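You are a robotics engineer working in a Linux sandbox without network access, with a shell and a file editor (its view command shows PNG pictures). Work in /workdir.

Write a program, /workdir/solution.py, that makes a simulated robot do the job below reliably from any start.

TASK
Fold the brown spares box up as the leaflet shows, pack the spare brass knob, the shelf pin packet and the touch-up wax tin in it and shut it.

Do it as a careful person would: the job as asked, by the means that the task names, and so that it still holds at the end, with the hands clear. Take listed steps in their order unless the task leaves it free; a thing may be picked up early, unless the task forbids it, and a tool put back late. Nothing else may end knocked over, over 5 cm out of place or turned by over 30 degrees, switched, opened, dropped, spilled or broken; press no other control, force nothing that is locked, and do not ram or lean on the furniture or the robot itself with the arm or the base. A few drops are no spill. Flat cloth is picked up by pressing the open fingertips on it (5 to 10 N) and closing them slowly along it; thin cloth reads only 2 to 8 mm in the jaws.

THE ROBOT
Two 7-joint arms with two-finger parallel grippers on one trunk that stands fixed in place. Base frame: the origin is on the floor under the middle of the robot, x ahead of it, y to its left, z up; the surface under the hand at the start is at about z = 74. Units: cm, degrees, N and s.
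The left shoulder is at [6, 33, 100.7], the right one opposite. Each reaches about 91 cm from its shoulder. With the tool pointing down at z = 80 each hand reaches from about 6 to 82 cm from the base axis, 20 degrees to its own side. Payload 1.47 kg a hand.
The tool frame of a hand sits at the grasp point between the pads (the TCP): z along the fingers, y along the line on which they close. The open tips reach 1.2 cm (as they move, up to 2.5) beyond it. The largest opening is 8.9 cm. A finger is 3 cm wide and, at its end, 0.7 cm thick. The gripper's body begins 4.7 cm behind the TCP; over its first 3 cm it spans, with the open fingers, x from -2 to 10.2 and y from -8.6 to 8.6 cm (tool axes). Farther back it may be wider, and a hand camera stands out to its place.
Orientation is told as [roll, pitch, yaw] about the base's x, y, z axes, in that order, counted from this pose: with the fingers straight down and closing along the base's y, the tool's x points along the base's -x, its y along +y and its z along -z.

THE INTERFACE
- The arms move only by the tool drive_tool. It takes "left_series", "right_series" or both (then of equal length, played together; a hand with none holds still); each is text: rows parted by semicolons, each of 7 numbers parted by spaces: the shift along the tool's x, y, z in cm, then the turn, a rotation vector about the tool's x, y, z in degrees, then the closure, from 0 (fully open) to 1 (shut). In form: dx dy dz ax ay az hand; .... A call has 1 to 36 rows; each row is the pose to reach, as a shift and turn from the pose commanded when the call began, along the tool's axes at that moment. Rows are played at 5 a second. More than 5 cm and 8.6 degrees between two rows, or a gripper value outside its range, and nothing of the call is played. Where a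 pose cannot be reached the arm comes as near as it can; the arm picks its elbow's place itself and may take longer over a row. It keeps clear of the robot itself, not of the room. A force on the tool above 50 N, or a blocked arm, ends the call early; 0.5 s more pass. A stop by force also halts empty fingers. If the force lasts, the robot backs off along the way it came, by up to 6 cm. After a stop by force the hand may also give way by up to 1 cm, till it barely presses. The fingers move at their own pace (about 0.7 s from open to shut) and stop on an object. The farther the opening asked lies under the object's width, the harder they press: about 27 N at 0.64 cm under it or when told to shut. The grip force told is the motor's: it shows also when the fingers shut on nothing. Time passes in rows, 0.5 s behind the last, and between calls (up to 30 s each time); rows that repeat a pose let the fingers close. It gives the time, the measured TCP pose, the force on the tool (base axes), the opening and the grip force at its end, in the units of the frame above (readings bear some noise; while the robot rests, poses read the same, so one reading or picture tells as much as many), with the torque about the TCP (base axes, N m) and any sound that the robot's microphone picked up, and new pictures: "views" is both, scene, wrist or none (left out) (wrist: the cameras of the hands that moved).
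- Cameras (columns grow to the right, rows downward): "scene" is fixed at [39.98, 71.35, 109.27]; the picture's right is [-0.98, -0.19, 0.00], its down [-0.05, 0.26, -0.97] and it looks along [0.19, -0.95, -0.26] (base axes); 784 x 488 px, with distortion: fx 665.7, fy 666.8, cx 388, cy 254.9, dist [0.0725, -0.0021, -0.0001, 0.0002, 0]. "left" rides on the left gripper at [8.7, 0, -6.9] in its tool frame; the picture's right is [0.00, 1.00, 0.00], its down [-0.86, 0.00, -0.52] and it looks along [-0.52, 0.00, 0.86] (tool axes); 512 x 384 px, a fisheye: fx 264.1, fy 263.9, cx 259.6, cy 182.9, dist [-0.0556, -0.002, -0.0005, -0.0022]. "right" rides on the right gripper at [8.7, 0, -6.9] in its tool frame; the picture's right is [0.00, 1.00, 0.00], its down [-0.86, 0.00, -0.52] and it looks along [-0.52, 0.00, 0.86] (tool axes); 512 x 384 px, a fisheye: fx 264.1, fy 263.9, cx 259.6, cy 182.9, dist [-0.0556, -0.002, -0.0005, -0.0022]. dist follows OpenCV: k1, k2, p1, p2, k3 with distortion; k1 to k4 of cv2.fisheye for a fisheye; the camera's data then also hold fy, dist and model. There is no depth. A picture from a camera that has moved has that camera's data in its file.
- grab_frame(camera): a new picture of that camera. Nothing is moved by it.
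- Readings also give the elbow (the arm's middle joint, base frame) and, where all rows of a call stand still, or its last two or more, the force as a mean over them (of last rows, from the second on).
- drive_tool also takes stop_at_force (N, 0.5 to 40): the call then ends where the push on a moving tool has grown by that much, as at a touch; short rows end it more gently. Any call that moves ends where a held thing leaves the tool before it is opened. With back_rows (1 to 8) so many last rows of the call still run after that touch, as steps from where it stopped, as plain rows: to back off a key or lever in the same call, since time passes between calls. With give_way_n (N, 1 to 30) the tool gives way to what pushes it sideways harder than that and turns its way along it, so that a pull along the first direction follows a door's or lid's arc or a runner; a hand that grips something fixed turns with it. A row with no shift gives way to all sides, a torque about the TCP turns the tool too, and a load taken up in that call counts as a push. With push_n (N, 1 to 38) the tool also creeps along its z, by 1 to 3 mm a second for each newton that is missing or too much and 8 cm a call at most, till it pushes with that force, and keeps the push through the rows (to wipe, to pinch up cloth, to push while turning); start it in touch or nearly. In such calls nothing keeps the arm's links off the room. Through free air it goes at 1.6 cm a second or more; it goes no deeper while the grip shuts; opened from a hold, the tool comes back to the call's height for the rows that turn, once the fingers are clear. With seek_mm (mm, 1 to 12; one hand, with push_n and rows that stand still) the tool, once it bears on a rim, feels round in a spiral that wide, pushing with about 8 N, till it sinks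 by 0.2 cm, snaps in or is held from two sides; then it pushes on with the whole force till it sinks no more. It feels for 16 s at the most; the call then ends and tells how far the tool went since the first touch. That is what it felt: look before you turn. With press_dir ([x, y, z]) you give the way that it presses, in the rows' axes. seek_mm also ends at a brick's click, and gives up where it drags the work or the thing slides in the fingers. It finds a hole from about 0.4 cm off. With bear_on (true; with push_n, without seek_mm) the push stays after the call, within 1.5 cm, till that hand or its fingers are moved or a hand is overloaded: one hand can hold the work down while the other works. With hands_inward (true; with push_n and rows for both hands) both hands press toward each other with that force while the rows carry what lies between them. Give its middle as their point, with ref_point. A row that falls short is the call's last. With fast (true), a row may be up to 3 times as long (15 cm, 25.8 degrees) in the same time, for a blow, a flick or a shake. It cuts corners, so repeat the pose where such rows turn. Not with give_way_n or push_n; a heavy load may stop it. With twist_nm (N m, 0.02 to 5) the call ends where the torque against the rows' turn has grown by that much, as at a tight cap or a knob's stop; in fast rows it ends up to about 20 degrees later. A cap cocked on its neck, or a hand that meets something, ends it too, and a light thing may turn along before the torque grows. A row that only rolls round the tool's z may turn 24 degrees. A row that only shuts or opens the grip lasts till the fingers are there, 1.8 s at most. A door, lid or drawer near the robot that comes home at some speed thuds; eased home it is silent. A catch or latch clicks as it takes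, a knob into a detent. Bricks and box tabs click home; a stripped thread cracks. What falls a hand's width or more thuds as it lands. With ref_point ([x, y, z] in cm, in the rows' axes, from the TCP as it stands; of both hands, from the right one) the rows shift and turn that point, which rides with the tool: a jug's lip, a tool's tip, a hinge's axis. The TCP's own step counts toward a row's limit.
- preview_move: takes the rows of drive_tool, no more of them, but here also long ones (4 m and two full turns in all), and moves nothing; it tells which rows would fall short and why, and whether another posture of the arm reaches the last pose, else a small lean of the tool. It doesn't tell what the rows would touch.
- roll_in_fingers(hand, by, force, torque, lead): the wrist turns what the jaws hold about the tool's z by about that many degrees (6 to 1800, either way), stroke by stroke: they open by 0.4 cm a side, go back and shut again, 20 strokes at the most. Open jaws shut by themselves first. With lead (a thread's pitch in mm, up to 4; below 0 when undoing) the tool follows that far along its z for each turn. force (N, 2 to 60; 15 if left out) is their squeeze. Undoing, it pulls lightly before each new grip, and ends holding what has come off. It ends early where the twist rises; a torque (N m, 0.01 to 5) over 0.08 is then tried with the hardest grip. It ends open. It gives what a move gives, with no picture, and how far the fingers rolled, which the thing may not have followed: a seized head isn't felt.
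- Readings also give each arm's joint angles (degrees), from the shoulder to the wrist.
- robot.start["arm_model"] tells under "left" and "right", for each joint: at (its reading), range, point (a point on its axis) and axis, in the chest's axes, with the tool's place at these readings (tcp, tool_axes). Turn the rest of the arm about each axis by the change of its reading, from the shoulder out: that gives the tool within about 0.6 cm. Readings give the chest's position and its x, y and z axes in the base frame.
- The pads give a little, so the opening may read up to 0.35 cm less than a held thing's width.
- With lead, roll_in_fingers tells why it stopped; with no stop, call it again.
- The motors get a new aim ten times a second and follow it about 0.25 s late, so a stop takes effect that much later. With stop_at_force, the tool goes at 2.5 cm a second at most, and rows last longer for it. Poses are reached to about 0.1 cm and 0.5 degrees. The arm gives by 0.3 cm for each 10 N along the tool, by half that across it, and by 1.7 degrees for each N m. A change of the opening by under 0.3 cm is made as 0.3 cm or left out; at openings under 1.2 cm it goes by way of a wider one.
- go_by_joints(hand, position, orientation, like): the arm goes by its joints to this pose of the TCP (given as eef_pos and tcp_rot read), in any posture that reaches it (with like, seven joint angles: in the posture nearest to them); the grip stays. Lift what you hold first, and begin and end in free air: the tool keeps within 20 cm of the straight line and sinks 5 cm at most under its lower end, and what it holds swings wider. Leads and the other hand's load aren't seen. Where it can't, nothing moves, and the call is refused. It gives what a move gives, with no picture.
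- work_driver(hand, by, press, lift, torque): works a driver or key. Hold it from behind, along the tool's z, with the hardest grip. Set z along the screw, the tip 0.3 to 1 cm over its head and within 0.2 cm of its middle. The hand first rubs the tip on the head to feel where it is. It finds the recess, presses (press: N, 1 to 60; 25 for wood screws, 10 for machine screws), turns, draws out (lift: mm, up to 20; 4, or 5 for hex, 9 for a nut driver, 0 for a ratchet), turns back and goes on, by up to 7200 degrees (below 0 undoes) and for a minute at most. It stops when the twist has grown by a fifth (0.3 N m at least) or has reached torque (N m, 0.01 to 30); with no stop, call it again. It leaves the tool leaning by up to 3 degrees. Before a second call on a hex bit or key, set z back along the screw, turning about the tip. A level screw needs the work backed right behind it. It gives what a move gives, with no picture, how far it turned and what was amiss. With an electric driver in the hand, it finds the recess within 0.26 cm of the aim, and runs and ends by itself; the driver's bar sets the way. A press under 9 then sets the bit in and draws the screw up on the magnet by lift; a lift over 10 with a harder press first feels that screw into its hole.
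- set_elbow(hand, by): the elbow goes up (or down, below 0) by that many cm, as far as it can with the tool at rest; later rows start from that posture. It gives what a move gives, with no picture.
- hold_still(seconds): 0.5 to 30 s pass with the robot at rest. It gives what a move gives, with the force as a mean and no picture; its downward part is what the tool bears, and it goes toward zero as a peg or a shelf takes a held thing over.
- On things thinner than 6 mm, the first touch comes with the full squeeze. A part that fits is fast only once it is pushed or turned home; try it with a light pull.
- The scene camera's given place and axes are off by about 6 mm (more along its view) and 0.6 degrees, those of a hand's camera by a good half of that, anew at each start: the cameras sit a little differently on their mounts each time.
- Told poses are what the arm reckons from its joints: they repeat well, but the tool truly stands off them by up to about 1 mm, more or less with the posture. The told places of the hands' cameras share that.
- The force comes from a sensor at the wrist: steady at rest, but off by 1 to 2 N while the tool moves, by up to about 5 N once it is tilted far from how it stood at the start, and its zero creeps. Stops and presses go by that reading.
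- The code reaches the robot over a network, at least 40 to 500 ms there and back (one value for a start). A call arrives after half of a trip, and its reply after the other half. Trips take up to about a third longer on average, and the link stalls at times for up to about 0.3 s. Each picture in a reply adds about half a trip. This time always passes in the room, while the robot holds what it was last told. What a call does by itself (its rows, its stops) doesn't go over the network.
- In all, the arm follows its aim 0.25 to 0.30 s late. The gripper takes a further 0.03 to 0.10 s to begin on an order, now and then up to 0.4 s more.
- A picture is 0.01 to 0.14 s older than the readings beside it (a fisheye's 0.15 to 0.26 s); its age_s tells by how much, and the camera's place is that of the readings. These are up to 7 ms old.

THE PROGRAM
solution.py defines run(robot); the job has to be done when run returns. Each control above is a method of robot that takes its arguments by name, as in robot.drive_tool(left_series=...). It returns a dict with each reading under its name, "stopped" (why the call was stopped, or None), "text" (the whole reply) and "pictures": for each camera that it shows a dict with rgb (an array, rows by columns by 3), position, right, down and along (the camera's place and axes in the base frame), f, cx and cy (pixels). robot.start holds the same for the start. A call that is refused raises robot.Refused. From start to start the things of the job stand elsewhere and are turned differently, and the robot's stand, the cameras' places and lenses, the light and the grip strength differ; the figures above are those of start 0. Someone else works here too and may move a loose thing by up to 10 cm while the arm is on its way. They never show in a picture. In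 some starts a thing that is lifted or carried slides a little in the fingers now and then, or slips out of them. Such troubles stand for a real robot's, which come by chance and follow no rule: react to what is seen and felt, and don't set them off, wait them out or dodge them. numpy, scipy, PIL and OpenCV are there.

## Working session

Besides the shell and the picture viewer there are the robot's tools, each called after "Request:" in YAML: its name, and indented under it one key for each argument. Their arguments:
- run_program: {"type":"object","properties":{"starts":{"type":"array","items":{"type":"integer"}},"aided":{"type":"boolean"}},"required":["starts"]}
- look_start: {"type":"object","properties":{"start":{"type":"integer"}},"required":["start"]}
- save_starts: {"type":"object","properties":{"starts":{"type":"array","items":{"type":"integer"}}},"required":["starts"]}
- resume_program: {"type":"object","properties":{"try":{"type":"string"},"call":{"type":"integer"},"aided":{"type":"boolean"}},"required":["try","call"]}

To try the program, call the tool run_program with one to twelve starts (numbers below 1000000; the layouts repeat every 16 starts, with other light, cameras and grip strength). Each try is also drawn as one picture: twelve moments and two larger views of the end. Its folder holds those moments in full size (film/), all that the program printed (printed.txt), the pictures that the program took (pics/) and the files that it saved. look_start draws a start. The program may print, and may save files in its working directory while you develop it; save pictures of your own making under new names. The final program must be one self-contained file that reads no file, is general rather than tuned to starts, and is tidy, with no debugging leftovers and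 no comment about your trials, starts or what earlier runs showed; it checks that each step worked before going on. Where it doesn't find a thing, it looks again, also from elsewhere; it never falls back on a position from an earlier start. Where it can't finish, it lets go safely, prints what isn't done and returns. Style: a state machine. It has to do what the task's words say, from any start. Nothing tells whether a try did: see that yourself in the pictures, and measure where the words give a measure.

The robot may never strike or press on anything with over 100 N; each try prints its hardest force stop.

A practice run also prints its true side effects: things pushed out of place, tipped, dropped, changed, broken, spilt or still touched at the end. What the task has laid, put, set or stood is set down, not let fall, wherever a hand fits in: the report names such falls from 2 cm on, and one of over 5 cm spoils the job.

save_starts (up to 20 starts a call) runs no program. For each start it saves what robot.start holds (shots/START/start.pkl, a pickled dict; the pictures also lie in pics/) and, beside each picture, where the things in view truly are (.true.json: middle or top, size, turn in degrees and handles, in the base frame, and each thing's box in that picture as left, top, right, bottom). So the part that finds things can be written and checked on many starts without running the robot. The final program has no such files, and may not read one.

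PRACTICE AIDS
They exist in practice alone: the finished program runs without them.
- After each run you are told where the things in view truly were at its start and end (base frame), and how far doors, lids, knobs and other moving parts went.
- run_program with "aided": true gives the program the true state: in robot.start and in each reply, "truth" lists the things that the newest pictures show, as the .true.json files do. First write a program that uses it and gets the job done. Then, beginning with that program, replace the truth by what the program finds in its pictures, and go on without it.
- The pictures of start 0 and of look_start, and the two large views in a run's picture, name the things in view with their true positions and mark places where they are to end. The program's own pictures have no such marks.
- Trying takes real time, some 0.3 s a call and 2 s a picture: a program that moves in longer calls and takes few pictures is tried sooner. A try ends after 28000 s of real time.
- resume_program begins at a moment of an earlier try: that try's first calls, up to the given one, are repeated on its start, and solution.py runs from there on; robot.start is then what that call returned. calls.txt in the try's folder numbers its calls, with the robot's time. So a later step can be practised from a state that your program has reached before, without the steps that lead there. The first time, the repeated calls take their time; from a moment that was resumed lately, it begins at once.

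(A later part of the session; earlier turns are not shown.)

View /workdir/v/s0.png

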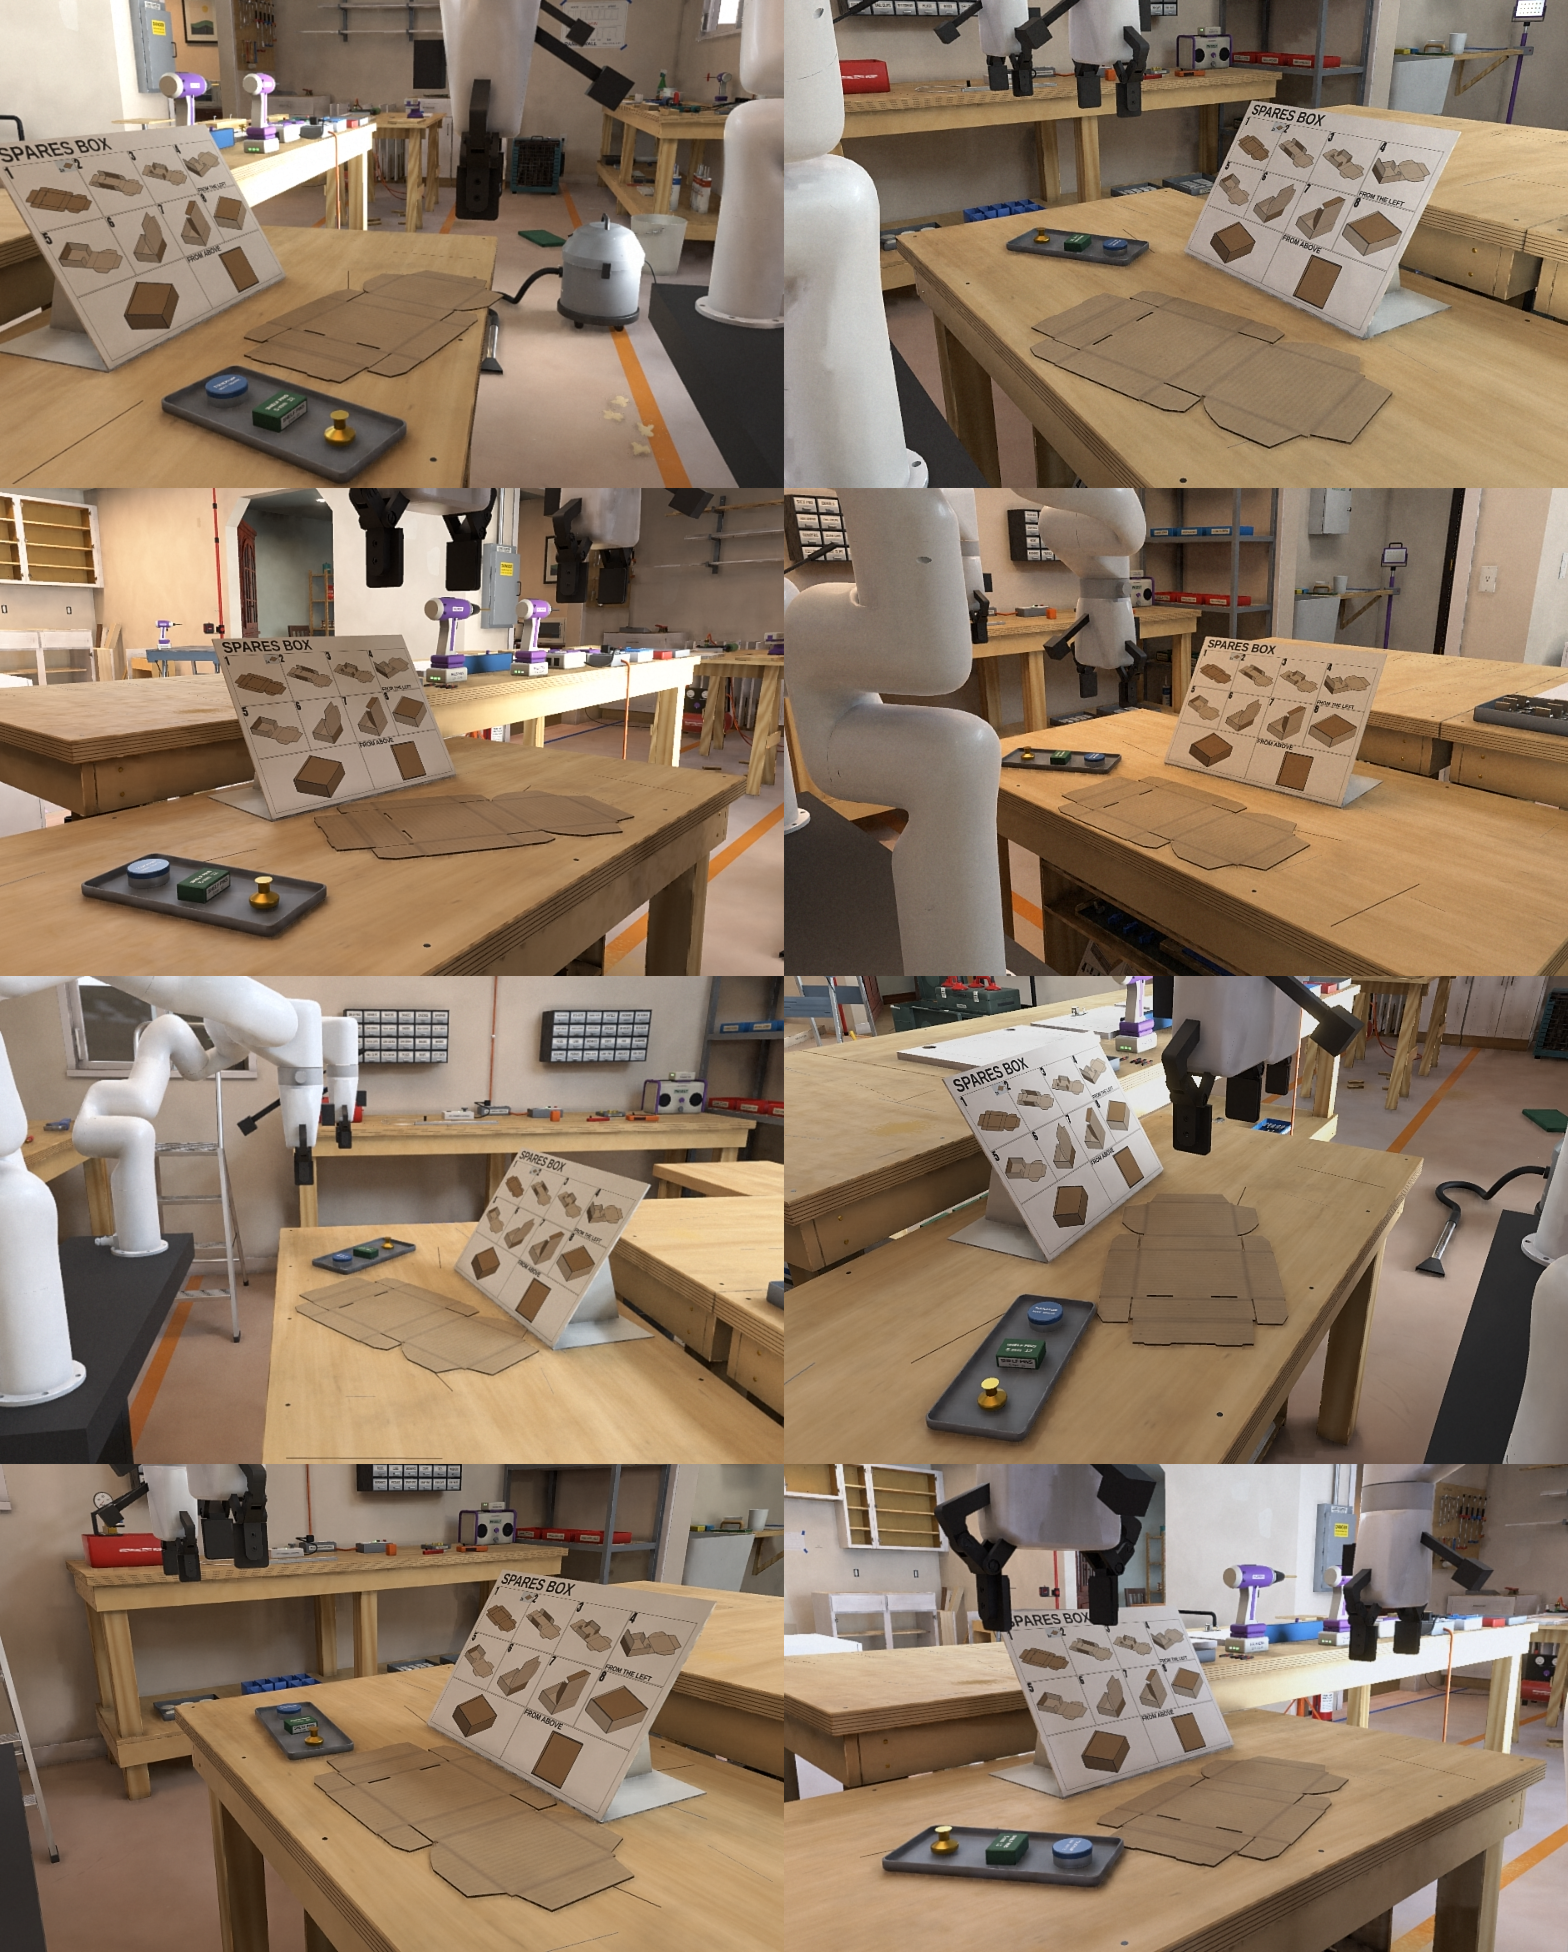

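View /workdir/v/r.png

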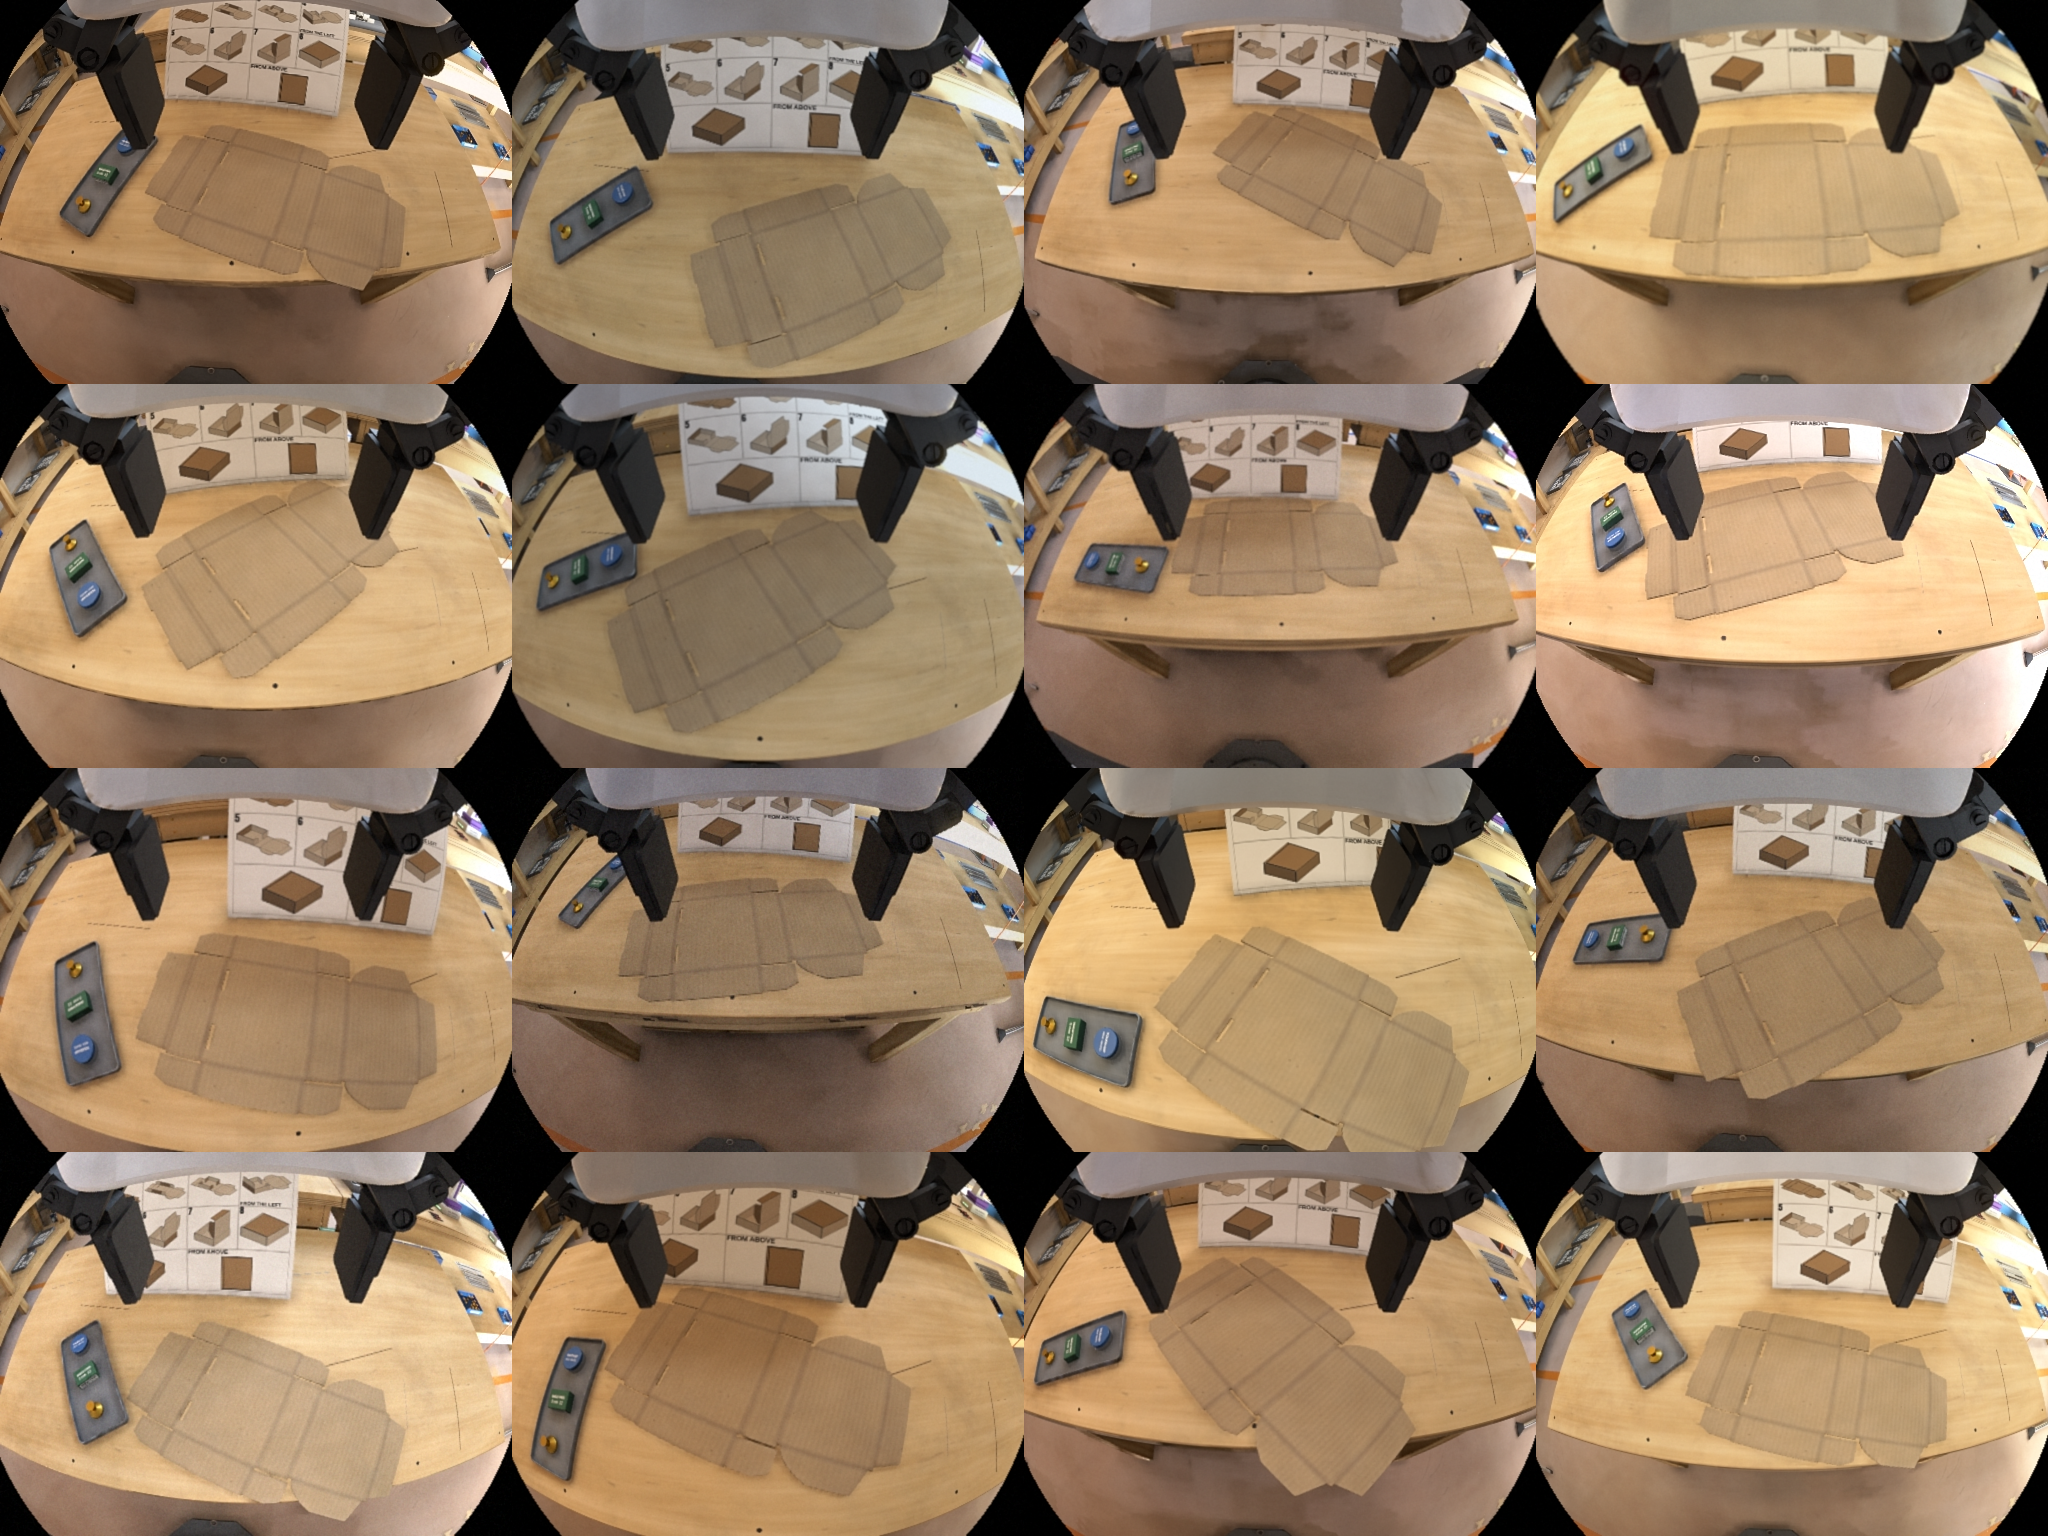

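```bash
cd /workdir; python3 - <<'E'
import json,glob, numpy as np, collections
acc=collections.defaultdict(lambda: collections.defaultdict(list))
for s in range(16):
    T={}
    for c in ['scene','left','right']:
        for t in json.load(open(f'/workdir/shots/{s}/pics/000_{c}.true.json'))['things']: T[t['name']]=t
    b=T['brown spares box']; c=np.array(b['centre']); 
    # refine yaw from pivots
    a=np.radians(b['yaw'])
    R=np.array([[np.cos(a),-np.sin(a),0],[np.sin(a),np.cos(a),0],[0,0,1]])
    for n,t in T.items():
        if 'pivot' in t:
            n=n.replace('brown spares box ','')
            acc[n]['pivot'].append(R.T@(np.array(t['pivot'])-c))
            acc[n]['centre'].append(R.T@(np.array(t['centre'])-c))
            acc[n]['axis'].append(R.T@(np.array(t['axis'])))
            if 'handles' in t: acc[n]['h'].append(R.T@(np.array(t['handles'][0])-c))
            acc[n]['so'].append(t['shut_open'])
np.set_printoptions(precision=2,suppress=True)
for n in acc:
    print(n,len(acc[n]['pivot']),{k:np.mean(v,0) for k,v in acc[n].items()})
import pickle
for s in range(16):
    d=pickle.load(open(f'shots/{s}/start.pkl','rb'))
    print(s,d['left_eef_pos'],d['left_tcp_rot'],d['right_eef_pos'],d['right_tcp_rot'],d['pictures']['scene']['position'],d['pictures']['scene']['f'],d['pictures']['left']['f'],d['chest position'])
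E
```

```text
right back ear 16 {'pivot': array([10.62,  6.81,  0.  ]), 'centre': array([10.53,  9.51,  0.  ]), 'axis': array([1., 0., 0.]), 'h': array([10.13, 11.55,  0.  ]), 'so': array([90.,  0.])}
right side 16 {'pivot': array([ 8.14, -0.01,  0.  ]), 'centre': array([10.56, -0.01,  0.  ]), 'axis': array([ 0., -1.,  0.]), 'so': array([90.,  0.])}
right lid wing 12 {'pivot': array([ 7.66, 18.62,  0.  ]), 'centre': array([ 9.48, 18.93,  0.  ]), 'axis': array([ 0., -1.,  0.]), 'h': array([10.86, 20.02,  0.  ]), 'so': array([90.,  0.])}
right front ear 16 {'pivot': array([10.63, -6.84,  0.  ]), 'centre': array([10.55, -9.76,  0.  ]), 'axis': array([-1., -0.,  0.]), 'h': array([ 10.12, -12.03,   0.  ]), 'so': array([90.,  0.])}
back wall 16 {'pivot': array([0.  , 7.16, 0.  ]), 'centre': array([-0.02,  9.57,  0.  ]), 'axis': array([1., 0., 0.]), 'so': array([90.,  0.])}
lid 11 {'pivot': array([-0.03, 11.96,  0.  ]), 'centre': array([-0.05, 18.6 ,  0.  ]), 'axis': array([1., 0., 0.]), 'so': array([90.,  0.])}
front wall 15 {'pivot': array([ 0.01, -7.18,  0.  ]), 'centre': array([-0.01, -9.58,  0.  ]), 'axis': array([-1., -0.,  0.]), 'so': array([90.,  0.])}
inner wall 12 {'pivot': array([ -0.02, -12.65,   0.  ]), 'centre': array([ -0.  , -15.02,   0.  ]), 'axis': array([-1., -0.,  0.]), 'h': array([  0.  , -16.58,   0.  ]), 'so': array([90.,  0.])}
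wall top 13 {'pivot': array([  0.  , -11.98,   0.  ]), 'centre': array([ -0.  , -12.32,   0.  ]), 'axis': array([-1., -0.,  0.]), 'so': array([90.,  0.])}
lid flap 5 {'pivot': array([-0.08, 25.25,  0.  ]), 'centre': array([-0.08, 27.22,  0.  ]), 'axis': array([1.  , 0.01, 0.  ]), 'h': array([-0.09, 28.46,  0.  ]), 'so': array([90.,  0.])}
left front ear 5 {'pivot': array([-10.65,  -6.83,   0.  ]), 'centre': array([-10.59,  -9.73,   0.  ]), 'axis': array([-1.,  0.,  0.]), 'h': array([ -9.64, -12.  ,   0.  ]), 'so': array([90.,  0.])}
left side 12 {'pivot': array([-8.16, -0.01,  0.  ]), 'centre': array([-10.58,  -0.02,   0.  ]), 'axis': array([-0.,  1.,  0.]), 'so': array([90.,  0.])}
left back ear 10 {'pivot': array([-10.62,   6.8 ,   0.  ]), 'centre': array([-10.56,   9.5 ,   0.  ]), 'axis': array([1., 0., 0.]), 'h': array([-9.58, 11.57,  0.  ]), 'so': array([90.,  0.])}
left lid wing 2 {'pivot': array([-7.7 , 18.59,  0.  ]), 'centre': array([-9.57, 18.87,  0.  ]), 'axis': array([-0.,  1.,  0.]), 'h': array([-10.91,  19.95,   0.  ]), 'so': array([90.,  0.])}
0 [42.96, 17.32, 99.77] [0.0, 0.0, 0.0] [42.77, -17.61, 105.65] [-0.1, -0.1, 0.0] [ 39.98  71.35 109.27] 665.7 264.1 [-0.0, 0.01, 100.72]
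1 [43.61, 15.48, 104.45] [0.0, 0.0, 0.0] [42.91, -17.41, 105.26] [0.0, -0.1, -0.1] [  0.75 -91.09 115.9 ] 665.7 264.1 [0.0, -0.01, 100.7]
2 [39.33, 24.32, 107.34] [0.0, 0.0, -0.1] [38.94, -4.0, 106.53] [0.0, 0.0, 0.0] [  6.33  65.26 103.63] 665.7 264.1 [-0.0, -0.01, 100.7]
3 [45.26, 34.17, 102.78] [0.0, 0.0, 0.0] [45.32, -9.56, 97.51] [0.0, -0.1, 0.0] [-19.75 -90.03 119.08] 665.7 264.1 [0.01, 0.01, 100.7]
4 [54.99, 34.49, 99.34] [0.0, 0.0, 0.0] [44.82, -11.44, 100.12] [0.1, 0.0, -0.1] [  43.7  -127.47  121.  ] 665.7 264.1 [0.03, 0.01, 100.71]
5 [37.25, 27.51, 107.1] [0.0, 0.0, 0.0] [46.05, -4.39, 100.85] [0.0, 0.0, 0.0] [ 13.52  77.08 124.41] 665.7 264.1 [0.01, 0.0, 100.72]
6 [43.17, 34.84, 101.65] [0.0, 0.0, 0.0] [38.26, -8.41, 108.01] [0.0, 0.0, 0.0] [ 17.84 -73.96 113.44] 665.7 264.1 [-0.01, 0.01, 100.72]
7 [48.7, 30.8, 103.25] [0.0, -0.1, 0.0] [44.6, -12.31, 97.76] [0.0, 0.0, 0.0] [  4.44  59.75 105.98] 665.7 264.1 [0.03, -0.01, 100.7]
8 [46.81, 28.63, 100.07] [0.0, 0.0, 0.0] [44.27, -13.38, 101.36] [0.0, 0.0, 0.1] [ 26.51 -93.63 114.39] 646.4 264.1 [-0.01, 0.0, 100.69]
9 [43.9, 29.18, 104.41] [0.0, -0.1, 0.0] [44.22, -13.62, 101.56] [0.0, 0.0, 0.0] [ 26.8  -72.86 112.98] 638.6 264.1 [-0.0, -0.0, 100.71]
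10 [40.67, 34.62, 108.34] [0.0, 0.0, 0.0] [46.09, -4.39, 99.18] [0.0, 0.0, 0.0] [ 21.78 -84.27 105.07] 665.7 264.1 [-0.01, -0.01, 100.71]
11 [41.19, 21.11, 104.27] [0.0, 0.0, -0.1] [42.82, -17.6, 102.16] [0.0, 0.0, -0.1] [ 35.44 -97.56 107.22] 665.7 264.1 [-0.0, -0.0, 100.7]
12 [45.37, 20.48, 107.11] [0.0, 0.1, 0.0] [43.84, -14.96, 106.41] [0.0, -0.1, -0.1] [ 17.89  65.32 103.43] 665.7 264.1 [0.0, -0.02, 100.7]
13 [27.26, 66.94, 97.81] [0.0, 0.0, 0.0] [45.42, -8.89, 99.54] [0.0, 0.0, 0.0] [ 29.18 110.98 116.97] 665.7 264.1 [0.02, 0.0, 100.72]
14 [39.52, 24.09, 108.34] [0.0, 0.0, 0.0] [45.85, -6.75, 99.93] [0.1, 0.0, 0.1] [ 21.28 -70.72 115.53] 625.6 264.1 [-0.02, -0.01, 100.7]
15 [41.52, 20.53, 104.45] [0.0, -0.1, 0.1] [48.35, -8.21, 107.41] [0.1, 0.0, 0.0] [ 20.38  74.41 104.97] 665.7 264.1 [-0.01, -0.02, 100.7]
```

```bash
cd /workdir; mkdir -p dev; cat > dev/base0.py <<'E'
import numpy as np, cv2, pickle
from scipy.spatial.transform import Rotation as Rot, Slerp
np.set_printoptions(precision=2, suppress=True)
R0 = np.diag([-1., 1., -1.])
def rpy2R(a): return Rot.from_euler('xyz', a, degrees=True).as_matrix() @ R0
def R2rpy(R): return Rot.from_matrix(R @ R0).as_euler('xyz', degrees=True)
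class Bot:
    def __init__(s, robot):
        s.r = robot; s.last = robot.start; s.cmd = {}; s.grip = {}
        for h in ('left', 'right'):
            s.cmd[h] = s.meas(h); s.grip[h] = float(np.clip(1 - s.last[h + '_finger_gap'] / 8.88, 0, 1))
    def meas(s, h): return np.array(s.last[h + '_eef_pos']), rpy2R(s.last[h + '_tcp_rot'])
    def move(s, h, p, R=None, g=None, step=3., **kw):
        p0, Ra = s.cmd[h]; p = np.array(p, float)
        if R is None: R = Ra
        if g is None: g = s.grip[h]
        rv = Rot.from_matrix(Ra.T @ R).as_rotvec(degrees=True)
        n = int(max(1, np.ceil(np.linalg.norm(p - p0) / step), np.ceil(np.linalg.norm(rv) / 8)))
        d = Ra.T @ (p - p0)
        rows = ';'.join(' '.join('%.4f' % v for v in [*(d * k / n), *(rv * k / n), g]) for k in range(1, n + 1))
        s.last = s.r.drive_tool(**{h + '_series': rows}, **kw)
        s.grip[h] = g
        s.cmd[h] = (p, R)
        if s.last['stopped']: s.cmd[h] = s.meas(h)
        return s.last
E
cat dev/base0.py > solution.py; cat >> solution.py <<'E'
def run(robot):
    b = Bot(robot)
    print([m for m in dir(robot)])
    r = b.move('right', [66, -16, 95], rpy2R([0,-10,0]), views='wrist'); print(r['text']); print(r.keys())
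    r = b.move('right', [72, -14, 95], rpy2R([0,-25,0]), views='wrist'); print(r['text'])
    r = b.move('right', [72, -18, 95], rpy2R([0,-35,0]), views='wrist')
    r = b.move('right', [72, -8, 95], rpy2R([0,-35,0]), views='wrist')
    r = b.move('right', [74, -13, 91], rpy2R([0,-35,0]), views='wrist'); print(r['text'])
    for y in (-4,-16,-30):
        r = b.move('right', [60+(y+16)*0.38, y, 88], rpy2R([0,10,-21]), views='wrist')
    r = b.move('right', [50, 15, 90], rpy2R([0,0,0]), views='none') if False else r
    for g in (0,0.25,0.5,0.75,0.9,1.0):
        r = b.move('left', [50, 17, 90], rpy2R([0,0,80]), g=g, views='none'); r=b.move('left', [50, 17, 90], g=g, views='both'); print(g, r['left_finger_gap'], r['left_gripper_force'])
E
```

```text
(no output)
```

Request:
run_program:
  starts: [0]
  aided: true

```text
start 0: the program ran to its end; ended at 28 s after 20 calls; force stops 0; side effects: none; picture: runs/002_start0/film.png
truly, at the start (base frame, cm): brown spares box middle [60.2, -16.4, 74.1], turned 159.0 degrees; spare brass knob middle [55.8, 15.2, 75.8], turned -113.0 degrees; brown spares box inside top [60.2, -16.6, 74.3], turned 159.0 degrees; shelf pin packet middle [63.0, 12.1, 75.3], turned -107.0 degrees; touch-up wax tin middle [70.2, 9.1, 75.3], turned -113.0 degrees; brown spares box right back ear middle [47.0, -21.6, 74.1], turned to 0.0 degrees (shut 90.0, open 0.0); brown spares box right side middle [50.3, -12.7, 74.1], turned to -0.0 degrees (shut 90.0, open 0.0); spares dish middle [63.0, 12.1, 74.7], turned -113.0 degrees; brown spares box right lid wing middle [44.7, -30.8, 74.1], turned to 0.0 degrees (shut 90.0, open 0.0); brown spares box right front ear middle [53.8, -3.6, 74.1], turned to -0.0 degrees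 (shut 90.0, open 0.0); brown spares box back wall middle [56.8, -25.4, 74.1], turned to -0.0 degrees (shut 90.0, open 0.0); brown spares box lid middle [53.7, -33.9, 74.1], turned to -0.0 degrees (shut 90.0, open 0.0); brown spares box front wall middle [63.6, -7.5, 74.1], turned to -0.0 degrees (shut 90.0, open 0.0); brown spares box inner wall middle [65.5, -2.4, 74.1], turned to 0.0 degrees (shut 90.0, open 0.0); brown spares box wall top middle [64.6, -4.9, 74.1], turned to -0.0 degrees (shut 90.0, open 0.0); brown spares box lid flap middle [50.6, -41.9, 74.1], turned to 0.0 degrees (shut 90.0, open 0.0)
truly, at the end (base frame, cm): brown spares box middle [60.2, -16.4, 74.1], turned 159.0 degrees; spare brass knob middle [55.8, 15.2, 75.8], turned -113.0 degrees; brown spares box inside top [60.2, -16.6, 74.3], turned 159.0 degrees; shelf pin packet middle [63.0, 12.1, 75.3], turned -107.0 degrees; touch-up wax tin middle [70.2, 9.1, 75.3], turned -113.0 degrees; brown spares box lid middle [53.7, -33.9, 74.1], turned to -0.0 degrees (shut 90.0, open 0.0); brown spares box back wall middle [56.8, -25.4, 74.1], turned to -0.0 degrees (shut 90.0, open 0.0); brown spares box right lid wing middle [44.7, -30.8, 74.1], turned to 0.0 degrees (shut 90.0, open 0.0); brown spares box left lid wing middle [62.5, -37.5, 74.1], turned to 0.0 degrees (shut 90.0, open 0.0); brown spares box right back ear middle [47.0, -21.6, 74.1], turned to 0.0 degrees (shut 90.0, open 0.0); brown spares box left back ear middle [66.7, -29.0, 74.1], turned to 0.0 degrees (shut 90.0, open 0.0); brown spares box lid flap middle [50.6, -41.9, 74.1], turned to 0.0 degrees (shut 90.0, open 0.0); spares dish middle [63.0, 12.1, 74.7], turned -113.0 degrees; brown spares box right side middle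 [50.3, -12.7, 74.1], turned to -0.0 degrees (shut 90.0, open 0.0); brown spares box left side middle [70.1, -20.1, 74.1], turned to -0.0 degrees (shut 90.0, open 0.0); brown spares box right front ear middle [53.8, -3.6, 74.1], turned to -0.0 degrees (shut 90.0, open 0.0)
truly, parts that move: brown spares box right back ear turns from 90 (shut) to 0 (open) degrees: 0 at the start, 0 to 0 on the way, 0 at the end; brown spares box right side turns from 90 (shut) to 0 (open) degrees: -0 at the start, -0 to -0 on the way, -0 at the end; brown spares box right lid wing turns from 90 (shut) to 0 (open) degrees: 0 at the start, 0 to 0 on the way, 0 at the end; brown spares box right front ear turns from 90 (shut) to 0 (open) degrees: -0 at the start, -0 to -0 on the way, -0 at the end; brown spares box back wall turns from 90 (shut) to 0 (open) degrees: -0 at the start, -0 to -0 on the way, -0 at the end; brown spares box lid turns from 90 (shut) to 0 (open) degrees: -0 at the start, -0 to -0 on the way, -0 at the end; brown spares box front wall turns from 90 (shut) to 0 (open) degrees: -0 at the start, -0 to -0 on the way, -0 at the end; brown spares box inner wall turns from 90 (shut) to 0 (open) degrees: 0 at the start, 0 to 0 on the way, 0 at the end
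 -18.1, 70.3, -141.4]
left_elbow: [8.3, 41.81, 129.0]
right_eef_pos: [66.06, -16.02, 94.99]
right_tcp_rot: [0.0, -9.9, 0.0]
right_ft_force: [0.2, 0.2, 0.4]
right_torque: [-0.05, 0.03, 0.0]
right_finger_gap: 8.88
right_gripper_force: 0.1
right_joint angles: [48.9, 29.0, -40.5, 90.9, 19.1, 57.6, -175.4]
right_elbow: [20.2, -21.91, 124.39]
right joints allow a turn about the tool's z of: [360.0, 0.0]
chest position: [-0.0, 0.01, 100.72]
chest axes: [[1.0, 0.0, 0.0001], [0.0, 1.0, 0.0], [-0.0001, 0.0, 1.0]]
dict_keys(['stopped', 'text', 'clock', 'left_eef_pos', 'left_tcp_rot', 'left_ft_force', 'left_torque', 'left_finger_gap', 'left_gripper_force', 'left_joint angles', 'left_elbow', 'right_eef_pos', 'right_tcp_rot', 'right_ft_force', 'right_torque', 'right_finger_gap', 'right_gripper_force', 'right_joint angles', 'right_elbow', "right joints allow a turn about the tool's z of", 'chest position', 'chest axes', 'truth', 'pictures'])
clock: 3.7
left_eef_pos: [42.95, 17.31, 99.77]
left_tcp_rot: [-0.1, 0.0, 0.0]
left_ft_force: [0.1, -0.1, 0.0]
left_torque: [0.02, 0.01, 0.01]
left_finger_gap: 8.88
left_gripper_force: 0.0
left_joint angles: [79.0, -22.9, -49.1, 126.1, -18.1, 70.3, -141.4]
left_elbow: [8.3, 41.81, 129.0]
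right_eef_pos: [72.01, -14.02, 95.01]
right_tcp_rot: [-0.1, -24.9, 0.0]
right_ft_force: [0.5, -0.6, -0.4]
right_torque: [0.01, 0.04, 0.05]
right_finger_gap: 8.88
right_gripper_force: 0.0
right_joint angles: [43.5, 31.0, -31.6, 91.6, 12.5, 37.9, -169.3]
right_elbow: [21.6, -21.99, 123.49]
right joints allow a turn about the tool's z of: [360.0, -20.0]
chest position: [-0.0, 0.01, 100.72]
chest axes: [[1.0, 0.0, 0.0], [0.0, 1.0, 0.0], [0.0, 0.0, 1.0]]
clock: 8.6
left_eef_pos: [42.95, 17.34, 99.78]
left_tcp_rot: [0.0, 0.0, 0.0]
left_ft_force: [0.3, -0.3, 0.1]
left_torque: [0.05, 0.03, 0.01]
left_finger_gap: 8.88
left_gripper_force: 0.1
left_joint angles: [78.9, -22.9, -49.0, 126.0, -18.1, 70.3, -141.5]
left_elbow: [8.3, 41.81, 129.0]
right_eef_pos: [74.05, -12.87, 91.01]
right_tcp_rot: [0.2, -35.0, 0.0]
right_ft_force: [0.4, 0.4, -0.1]
right_torque: [-0.14, 0.05, -0.01]
right_finger_gap: 8.88
right_gripper_force: 0.0
right_joint angles: [37.1, 33.2, -22.3, 98.1, -0.3, 17.5, -158.1]
right_elbow: [23.3, -22.51, 122.49]
right joints allow a turn about the tool's z of: [360.0, -50.0]
chest position: [-0.0, 0.01, 100.72]
chest axes: [[1.0, 0.0, 0.0], [0.0, 1.0, 0.0], [0.0, 0.0, 1.0]]
0 8.88 0.1
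0.25 6.69 0.0
0.5 4.4 0.0
0.75 2.21 0.0
0.9 0.8 0.0
1.0 0.0 21.7
```

```bash
cd /workdir; ls runs/002_start0 runs/002_start0/*/ | head -80; cat runs/002_start0/calls.txt | cut -c1-200 | head -8; head -3 runs/002_start0/printed.txt | cut -c1-1500; ls pics
```

```text
runs/002_start0:
calls.txt
film
film.png
pics
printed.txt
solution.py

runs/002_start0/film/:
00_0s.png
01_7s.png
02_13s.png
03_13s.png
04_19s.png
05_20s.png
06_22s.png
07_24s.png
08_26s.png
09_26s.png
10_28s.png
11_28s.png

runs/002_start0/pics/:
000_left.json
000_left.png
000_right.json
000_right.png
000_scene.json
000_scene.png
001_right.json
001_right.png
002_right.json
002_right.png
003_right.json
003_right.png
004_right.json
004_right.png
006_right.json
006_right.png
007_right.json
007_right.png
008_right.json
008_right.png
010_right.json
010_right.png
012_left.json
012_left.png
012_scene.json
012_scene.png
014_left.json
014_left.png
014_scene.json
014_scene.png
016_left.json
016_left.png
016_scene.json
016_scene.png
018_left.json
018_left.png
018_scene.json
018_scene.png
020_left.json
020_left.png
020_scene.json
020_scene.png
022_left.json
022_left.png
022_scene.json
022_scene.png
1 2.4 s drive_tool
2 3.7 s drive_tool
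3 4.7 s drive_tool
4 6.5 s drive_tool
5 8.6 s drive_tool
6 11.4 s drive_tool
7 13.2 s drive_tool
8 14.9 s drive_tool
['Refused', '__class__', '__delattr__', '__dict__', '__dir__', '__doc__', '__eq__', '__firstlineno__', '__format__', '__ge__', '__getattr__', '__getattribute__', '__getstate__', '__gt__', '__hash__', '__init__', '__init_subclass__', '__le__', '__lt__', '__module__', '__ne__', '__new__', '__reduce__', '__reduce_ex__', '__repr__', '__setattr__', '__sizeof__', '__static_attributes__', '__str__', '__subclasshook__', '__weakref__', '_answer', '_n', 'start']
clock: 2.4
left_eef_pos: [42.94, 17.32, 99.77]
```

```bash
cd /workdir; cat > dev/cam.py <<'E'
import json, numpy as np, cv2
def load(path):
    c=json.load(open(path.replace('.png','.json')))
    for k in ('position','right','down','along','dist'): c[k]=np.array(c[k],float)
    c['rgb']=cv2.imread(path)[...,::-1].copy()
    return c
def project(c,P):
    P=np.asarray(P,float); d=P-c['position']
    x,y,z=d@c['right'],d@c['down'],d@c['along']
    k=c['dist']
    if c['model']=='fisheye':
        r=np.hypot(x,y); t=np.arctan2(r,z); t2=t*t
        s=t*(1+t2*(k[0]+t2*(k[1]+t2*(k[2]+t2*k[3]))))/np.maximum(r,1e-9)
        u,v=x*s,y*s
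    else:
        x=x/z;y=y/z;r2=x*x+y*y; s=1+r2*(k[0]+r2*(k[1]+r2*k[4]))
        u=x*s+2*k[2]*x*y+k[3]*(r2+2*x*x); v=y*s+k[2]*(r2+2*y*y)+2*k[3]*x*y
    return np.stack([c['cx']+c['f']*u,c['cy']+c['fy']*v],-1)
def ray(c,uv):
    uv=np.asarray(uv,float); u=(uv[...,0]-c['cx'])/c['f']; v=(uv[...,1]-c['cy'])/c['fy']; k=c['dist']
    if c['model']=='fisheye':
        r=np.hypot(u,v); t=r.copy()
        for _ in range(10):
            t2=t*t; t=r/(1+t2*(k[0]+t2*(k[1]+t2*(k[2]+t2*k[3]))))
        s=np.sin(t)/np.maximum(r,1e-9); x,y,z=u*s,v*s,np.cos(t)
    else:
        x,y=u.copy(),v.copy()
        for _ in range(10):
            r2=x*x+y*y; s=1+r2*(k[0]+r2*(k[1]+r2*k[4])); x=u/s;y=v/s
        z=np.ones_like(x)
    d=x[...,None]*c['right']+y[...,None]*c['down']+z[...,None]*c['along']
    return d/np.linalg.norm(d,axis=-1,keepdims=True)
def rect(c,o,ex,ey,xr,yr,res):
    xs=np.arange(xr[0],xr[1],1/res); ys=np.arange(yr[0],yr[1],1/res)
    P=np.asarray(o)+xs[None,:,None]*np.asarray(ex)+ys[:,None,None]*np.asarray(ey)
    uv=project(c,P).astype(np.float32)
    return cv2.remap(c['rgb'],uv[...,0],uv[...,1],cv2.INTER_CUBIC)
E
cat > /tmp/a.py <<'E'
import sys; sys.path.insert(0,'/workdir/dev')
from cam import *
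ims=[]
for n in ('003','004','006','002'):
    c=load(f'runs/002_start0/pics/{n}_right.png'); ims.append(cv2.resize(c['rgb'][::-1,::-1,::-1],None,fx=2,fy=2,interpolation=cv2.INTER_CUBIC))
cv2.imwrite('v/a.png',np.vstack([np.hstack(ims[:2]),np.hstack(ims[2:])]))
E
python3 /tmp/a.py
```

```text
(no output)
```

View /workdir/v/a.png

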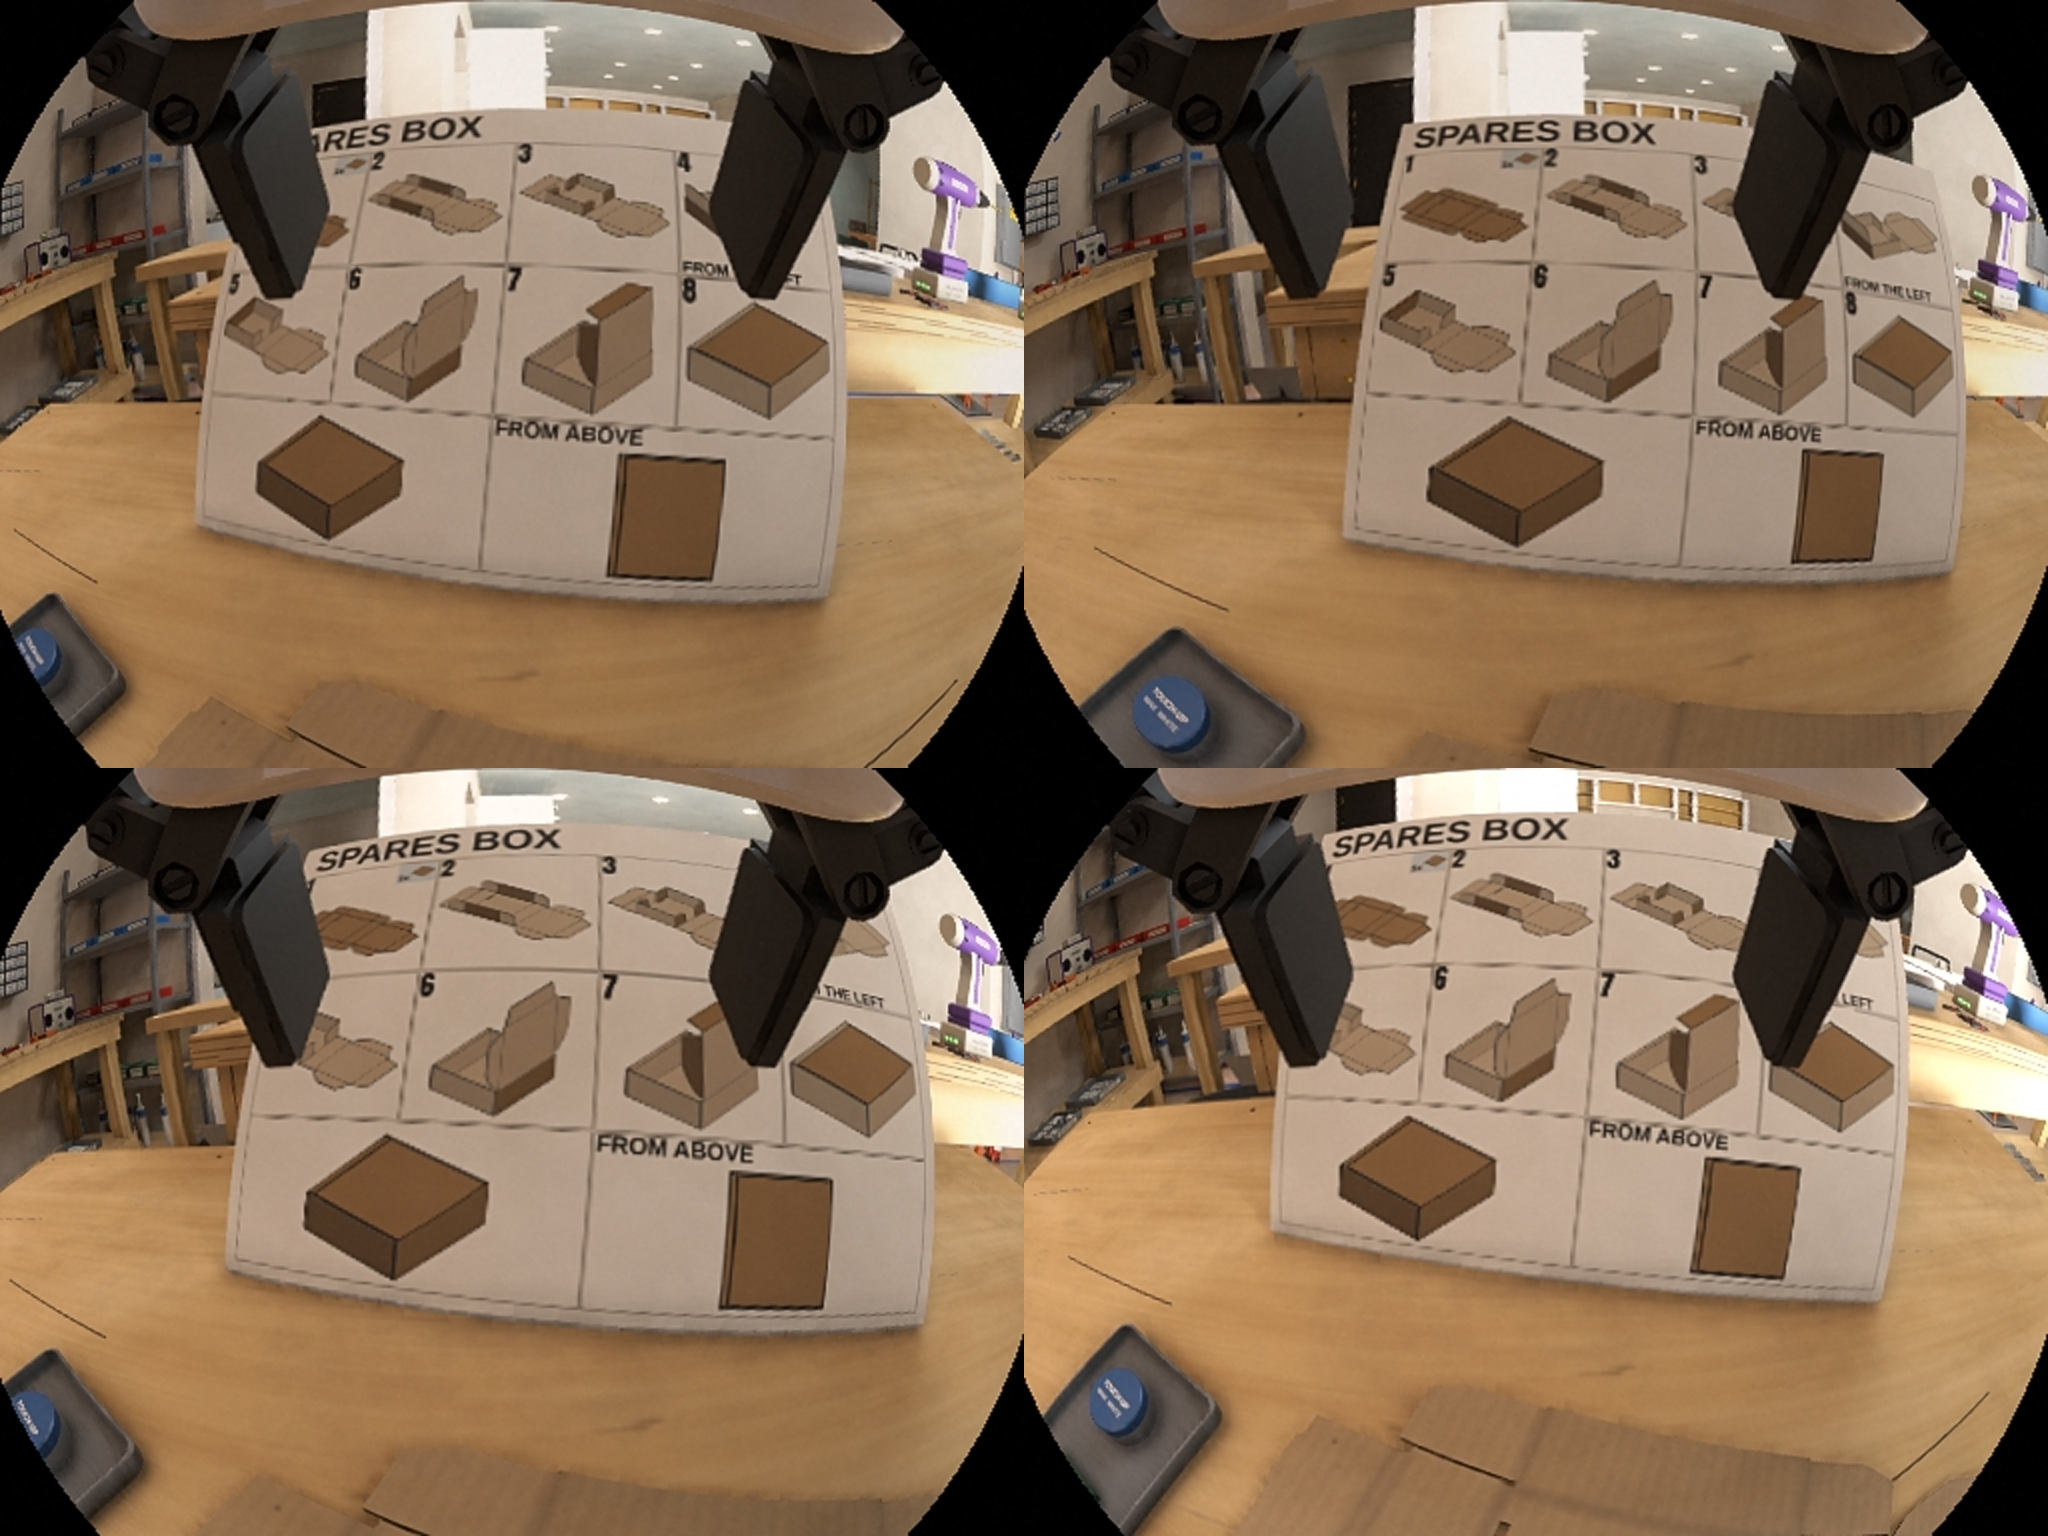

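```bash
cd /workdir; cat > /tmp/a.py <<'E'
import sys; sys.path.insert(0,'/workdir/dev')
from cam import *
a=np.radians(159.3); ex=np.array([np.cos(a),np.sin(a),0]); ey=np.array([-np.sin(a),np.cos(a),0])
ims=[]
res=36
for n,yr in (('007',(-20,-2)),('008',(-2,12)),('010',(12,32))):
    c=load(f'runs/002_start0/pics/{n}_right.png')
    ims.append(rect(c,[60.2,-16.4,74.3],ex,ey,(-15,15),yr,res).transpose(1,0,2))
im=np.ascontiguousarray(np.hstack(ims)[...,::-1])
im=np.clip((im.astype(float)-im.mean((0,1)))*2.5+140,0,255).astype(np.uint8)
for y in range(-20,32):
    for x in range(-15,15):
        cv2.circle(im,((y+20)*res,(x+15)*res),2 if (x%5==0 and y%5==0) else 1,(0,0,255) if (x%5==0 and y%5==0) else (255,0,0),-1)
        if x%5==0 and y%5==0: cv2.putText(im,f'{x},{y}',((y+20)*res+3,(x+15)*res-3),0,0.4,(0,0,0))
cv2.imwrite('v/a.png',im)
ims=[]
for n in ('012','016','020','022'):
    c=load(f'runs/002_start0/pics/{n}_scene.png'); ims.append(cv2.resize(c['rgb'][100:400,260:560,::-1],None,fx=1.7,fy=1.7,interpolation=cv2.INTER_CUBIC))
cv2.imwrite('v/b.png',np.hstack(ims))
E
python3 /tmp/a.py
```

```text
(no output)
```

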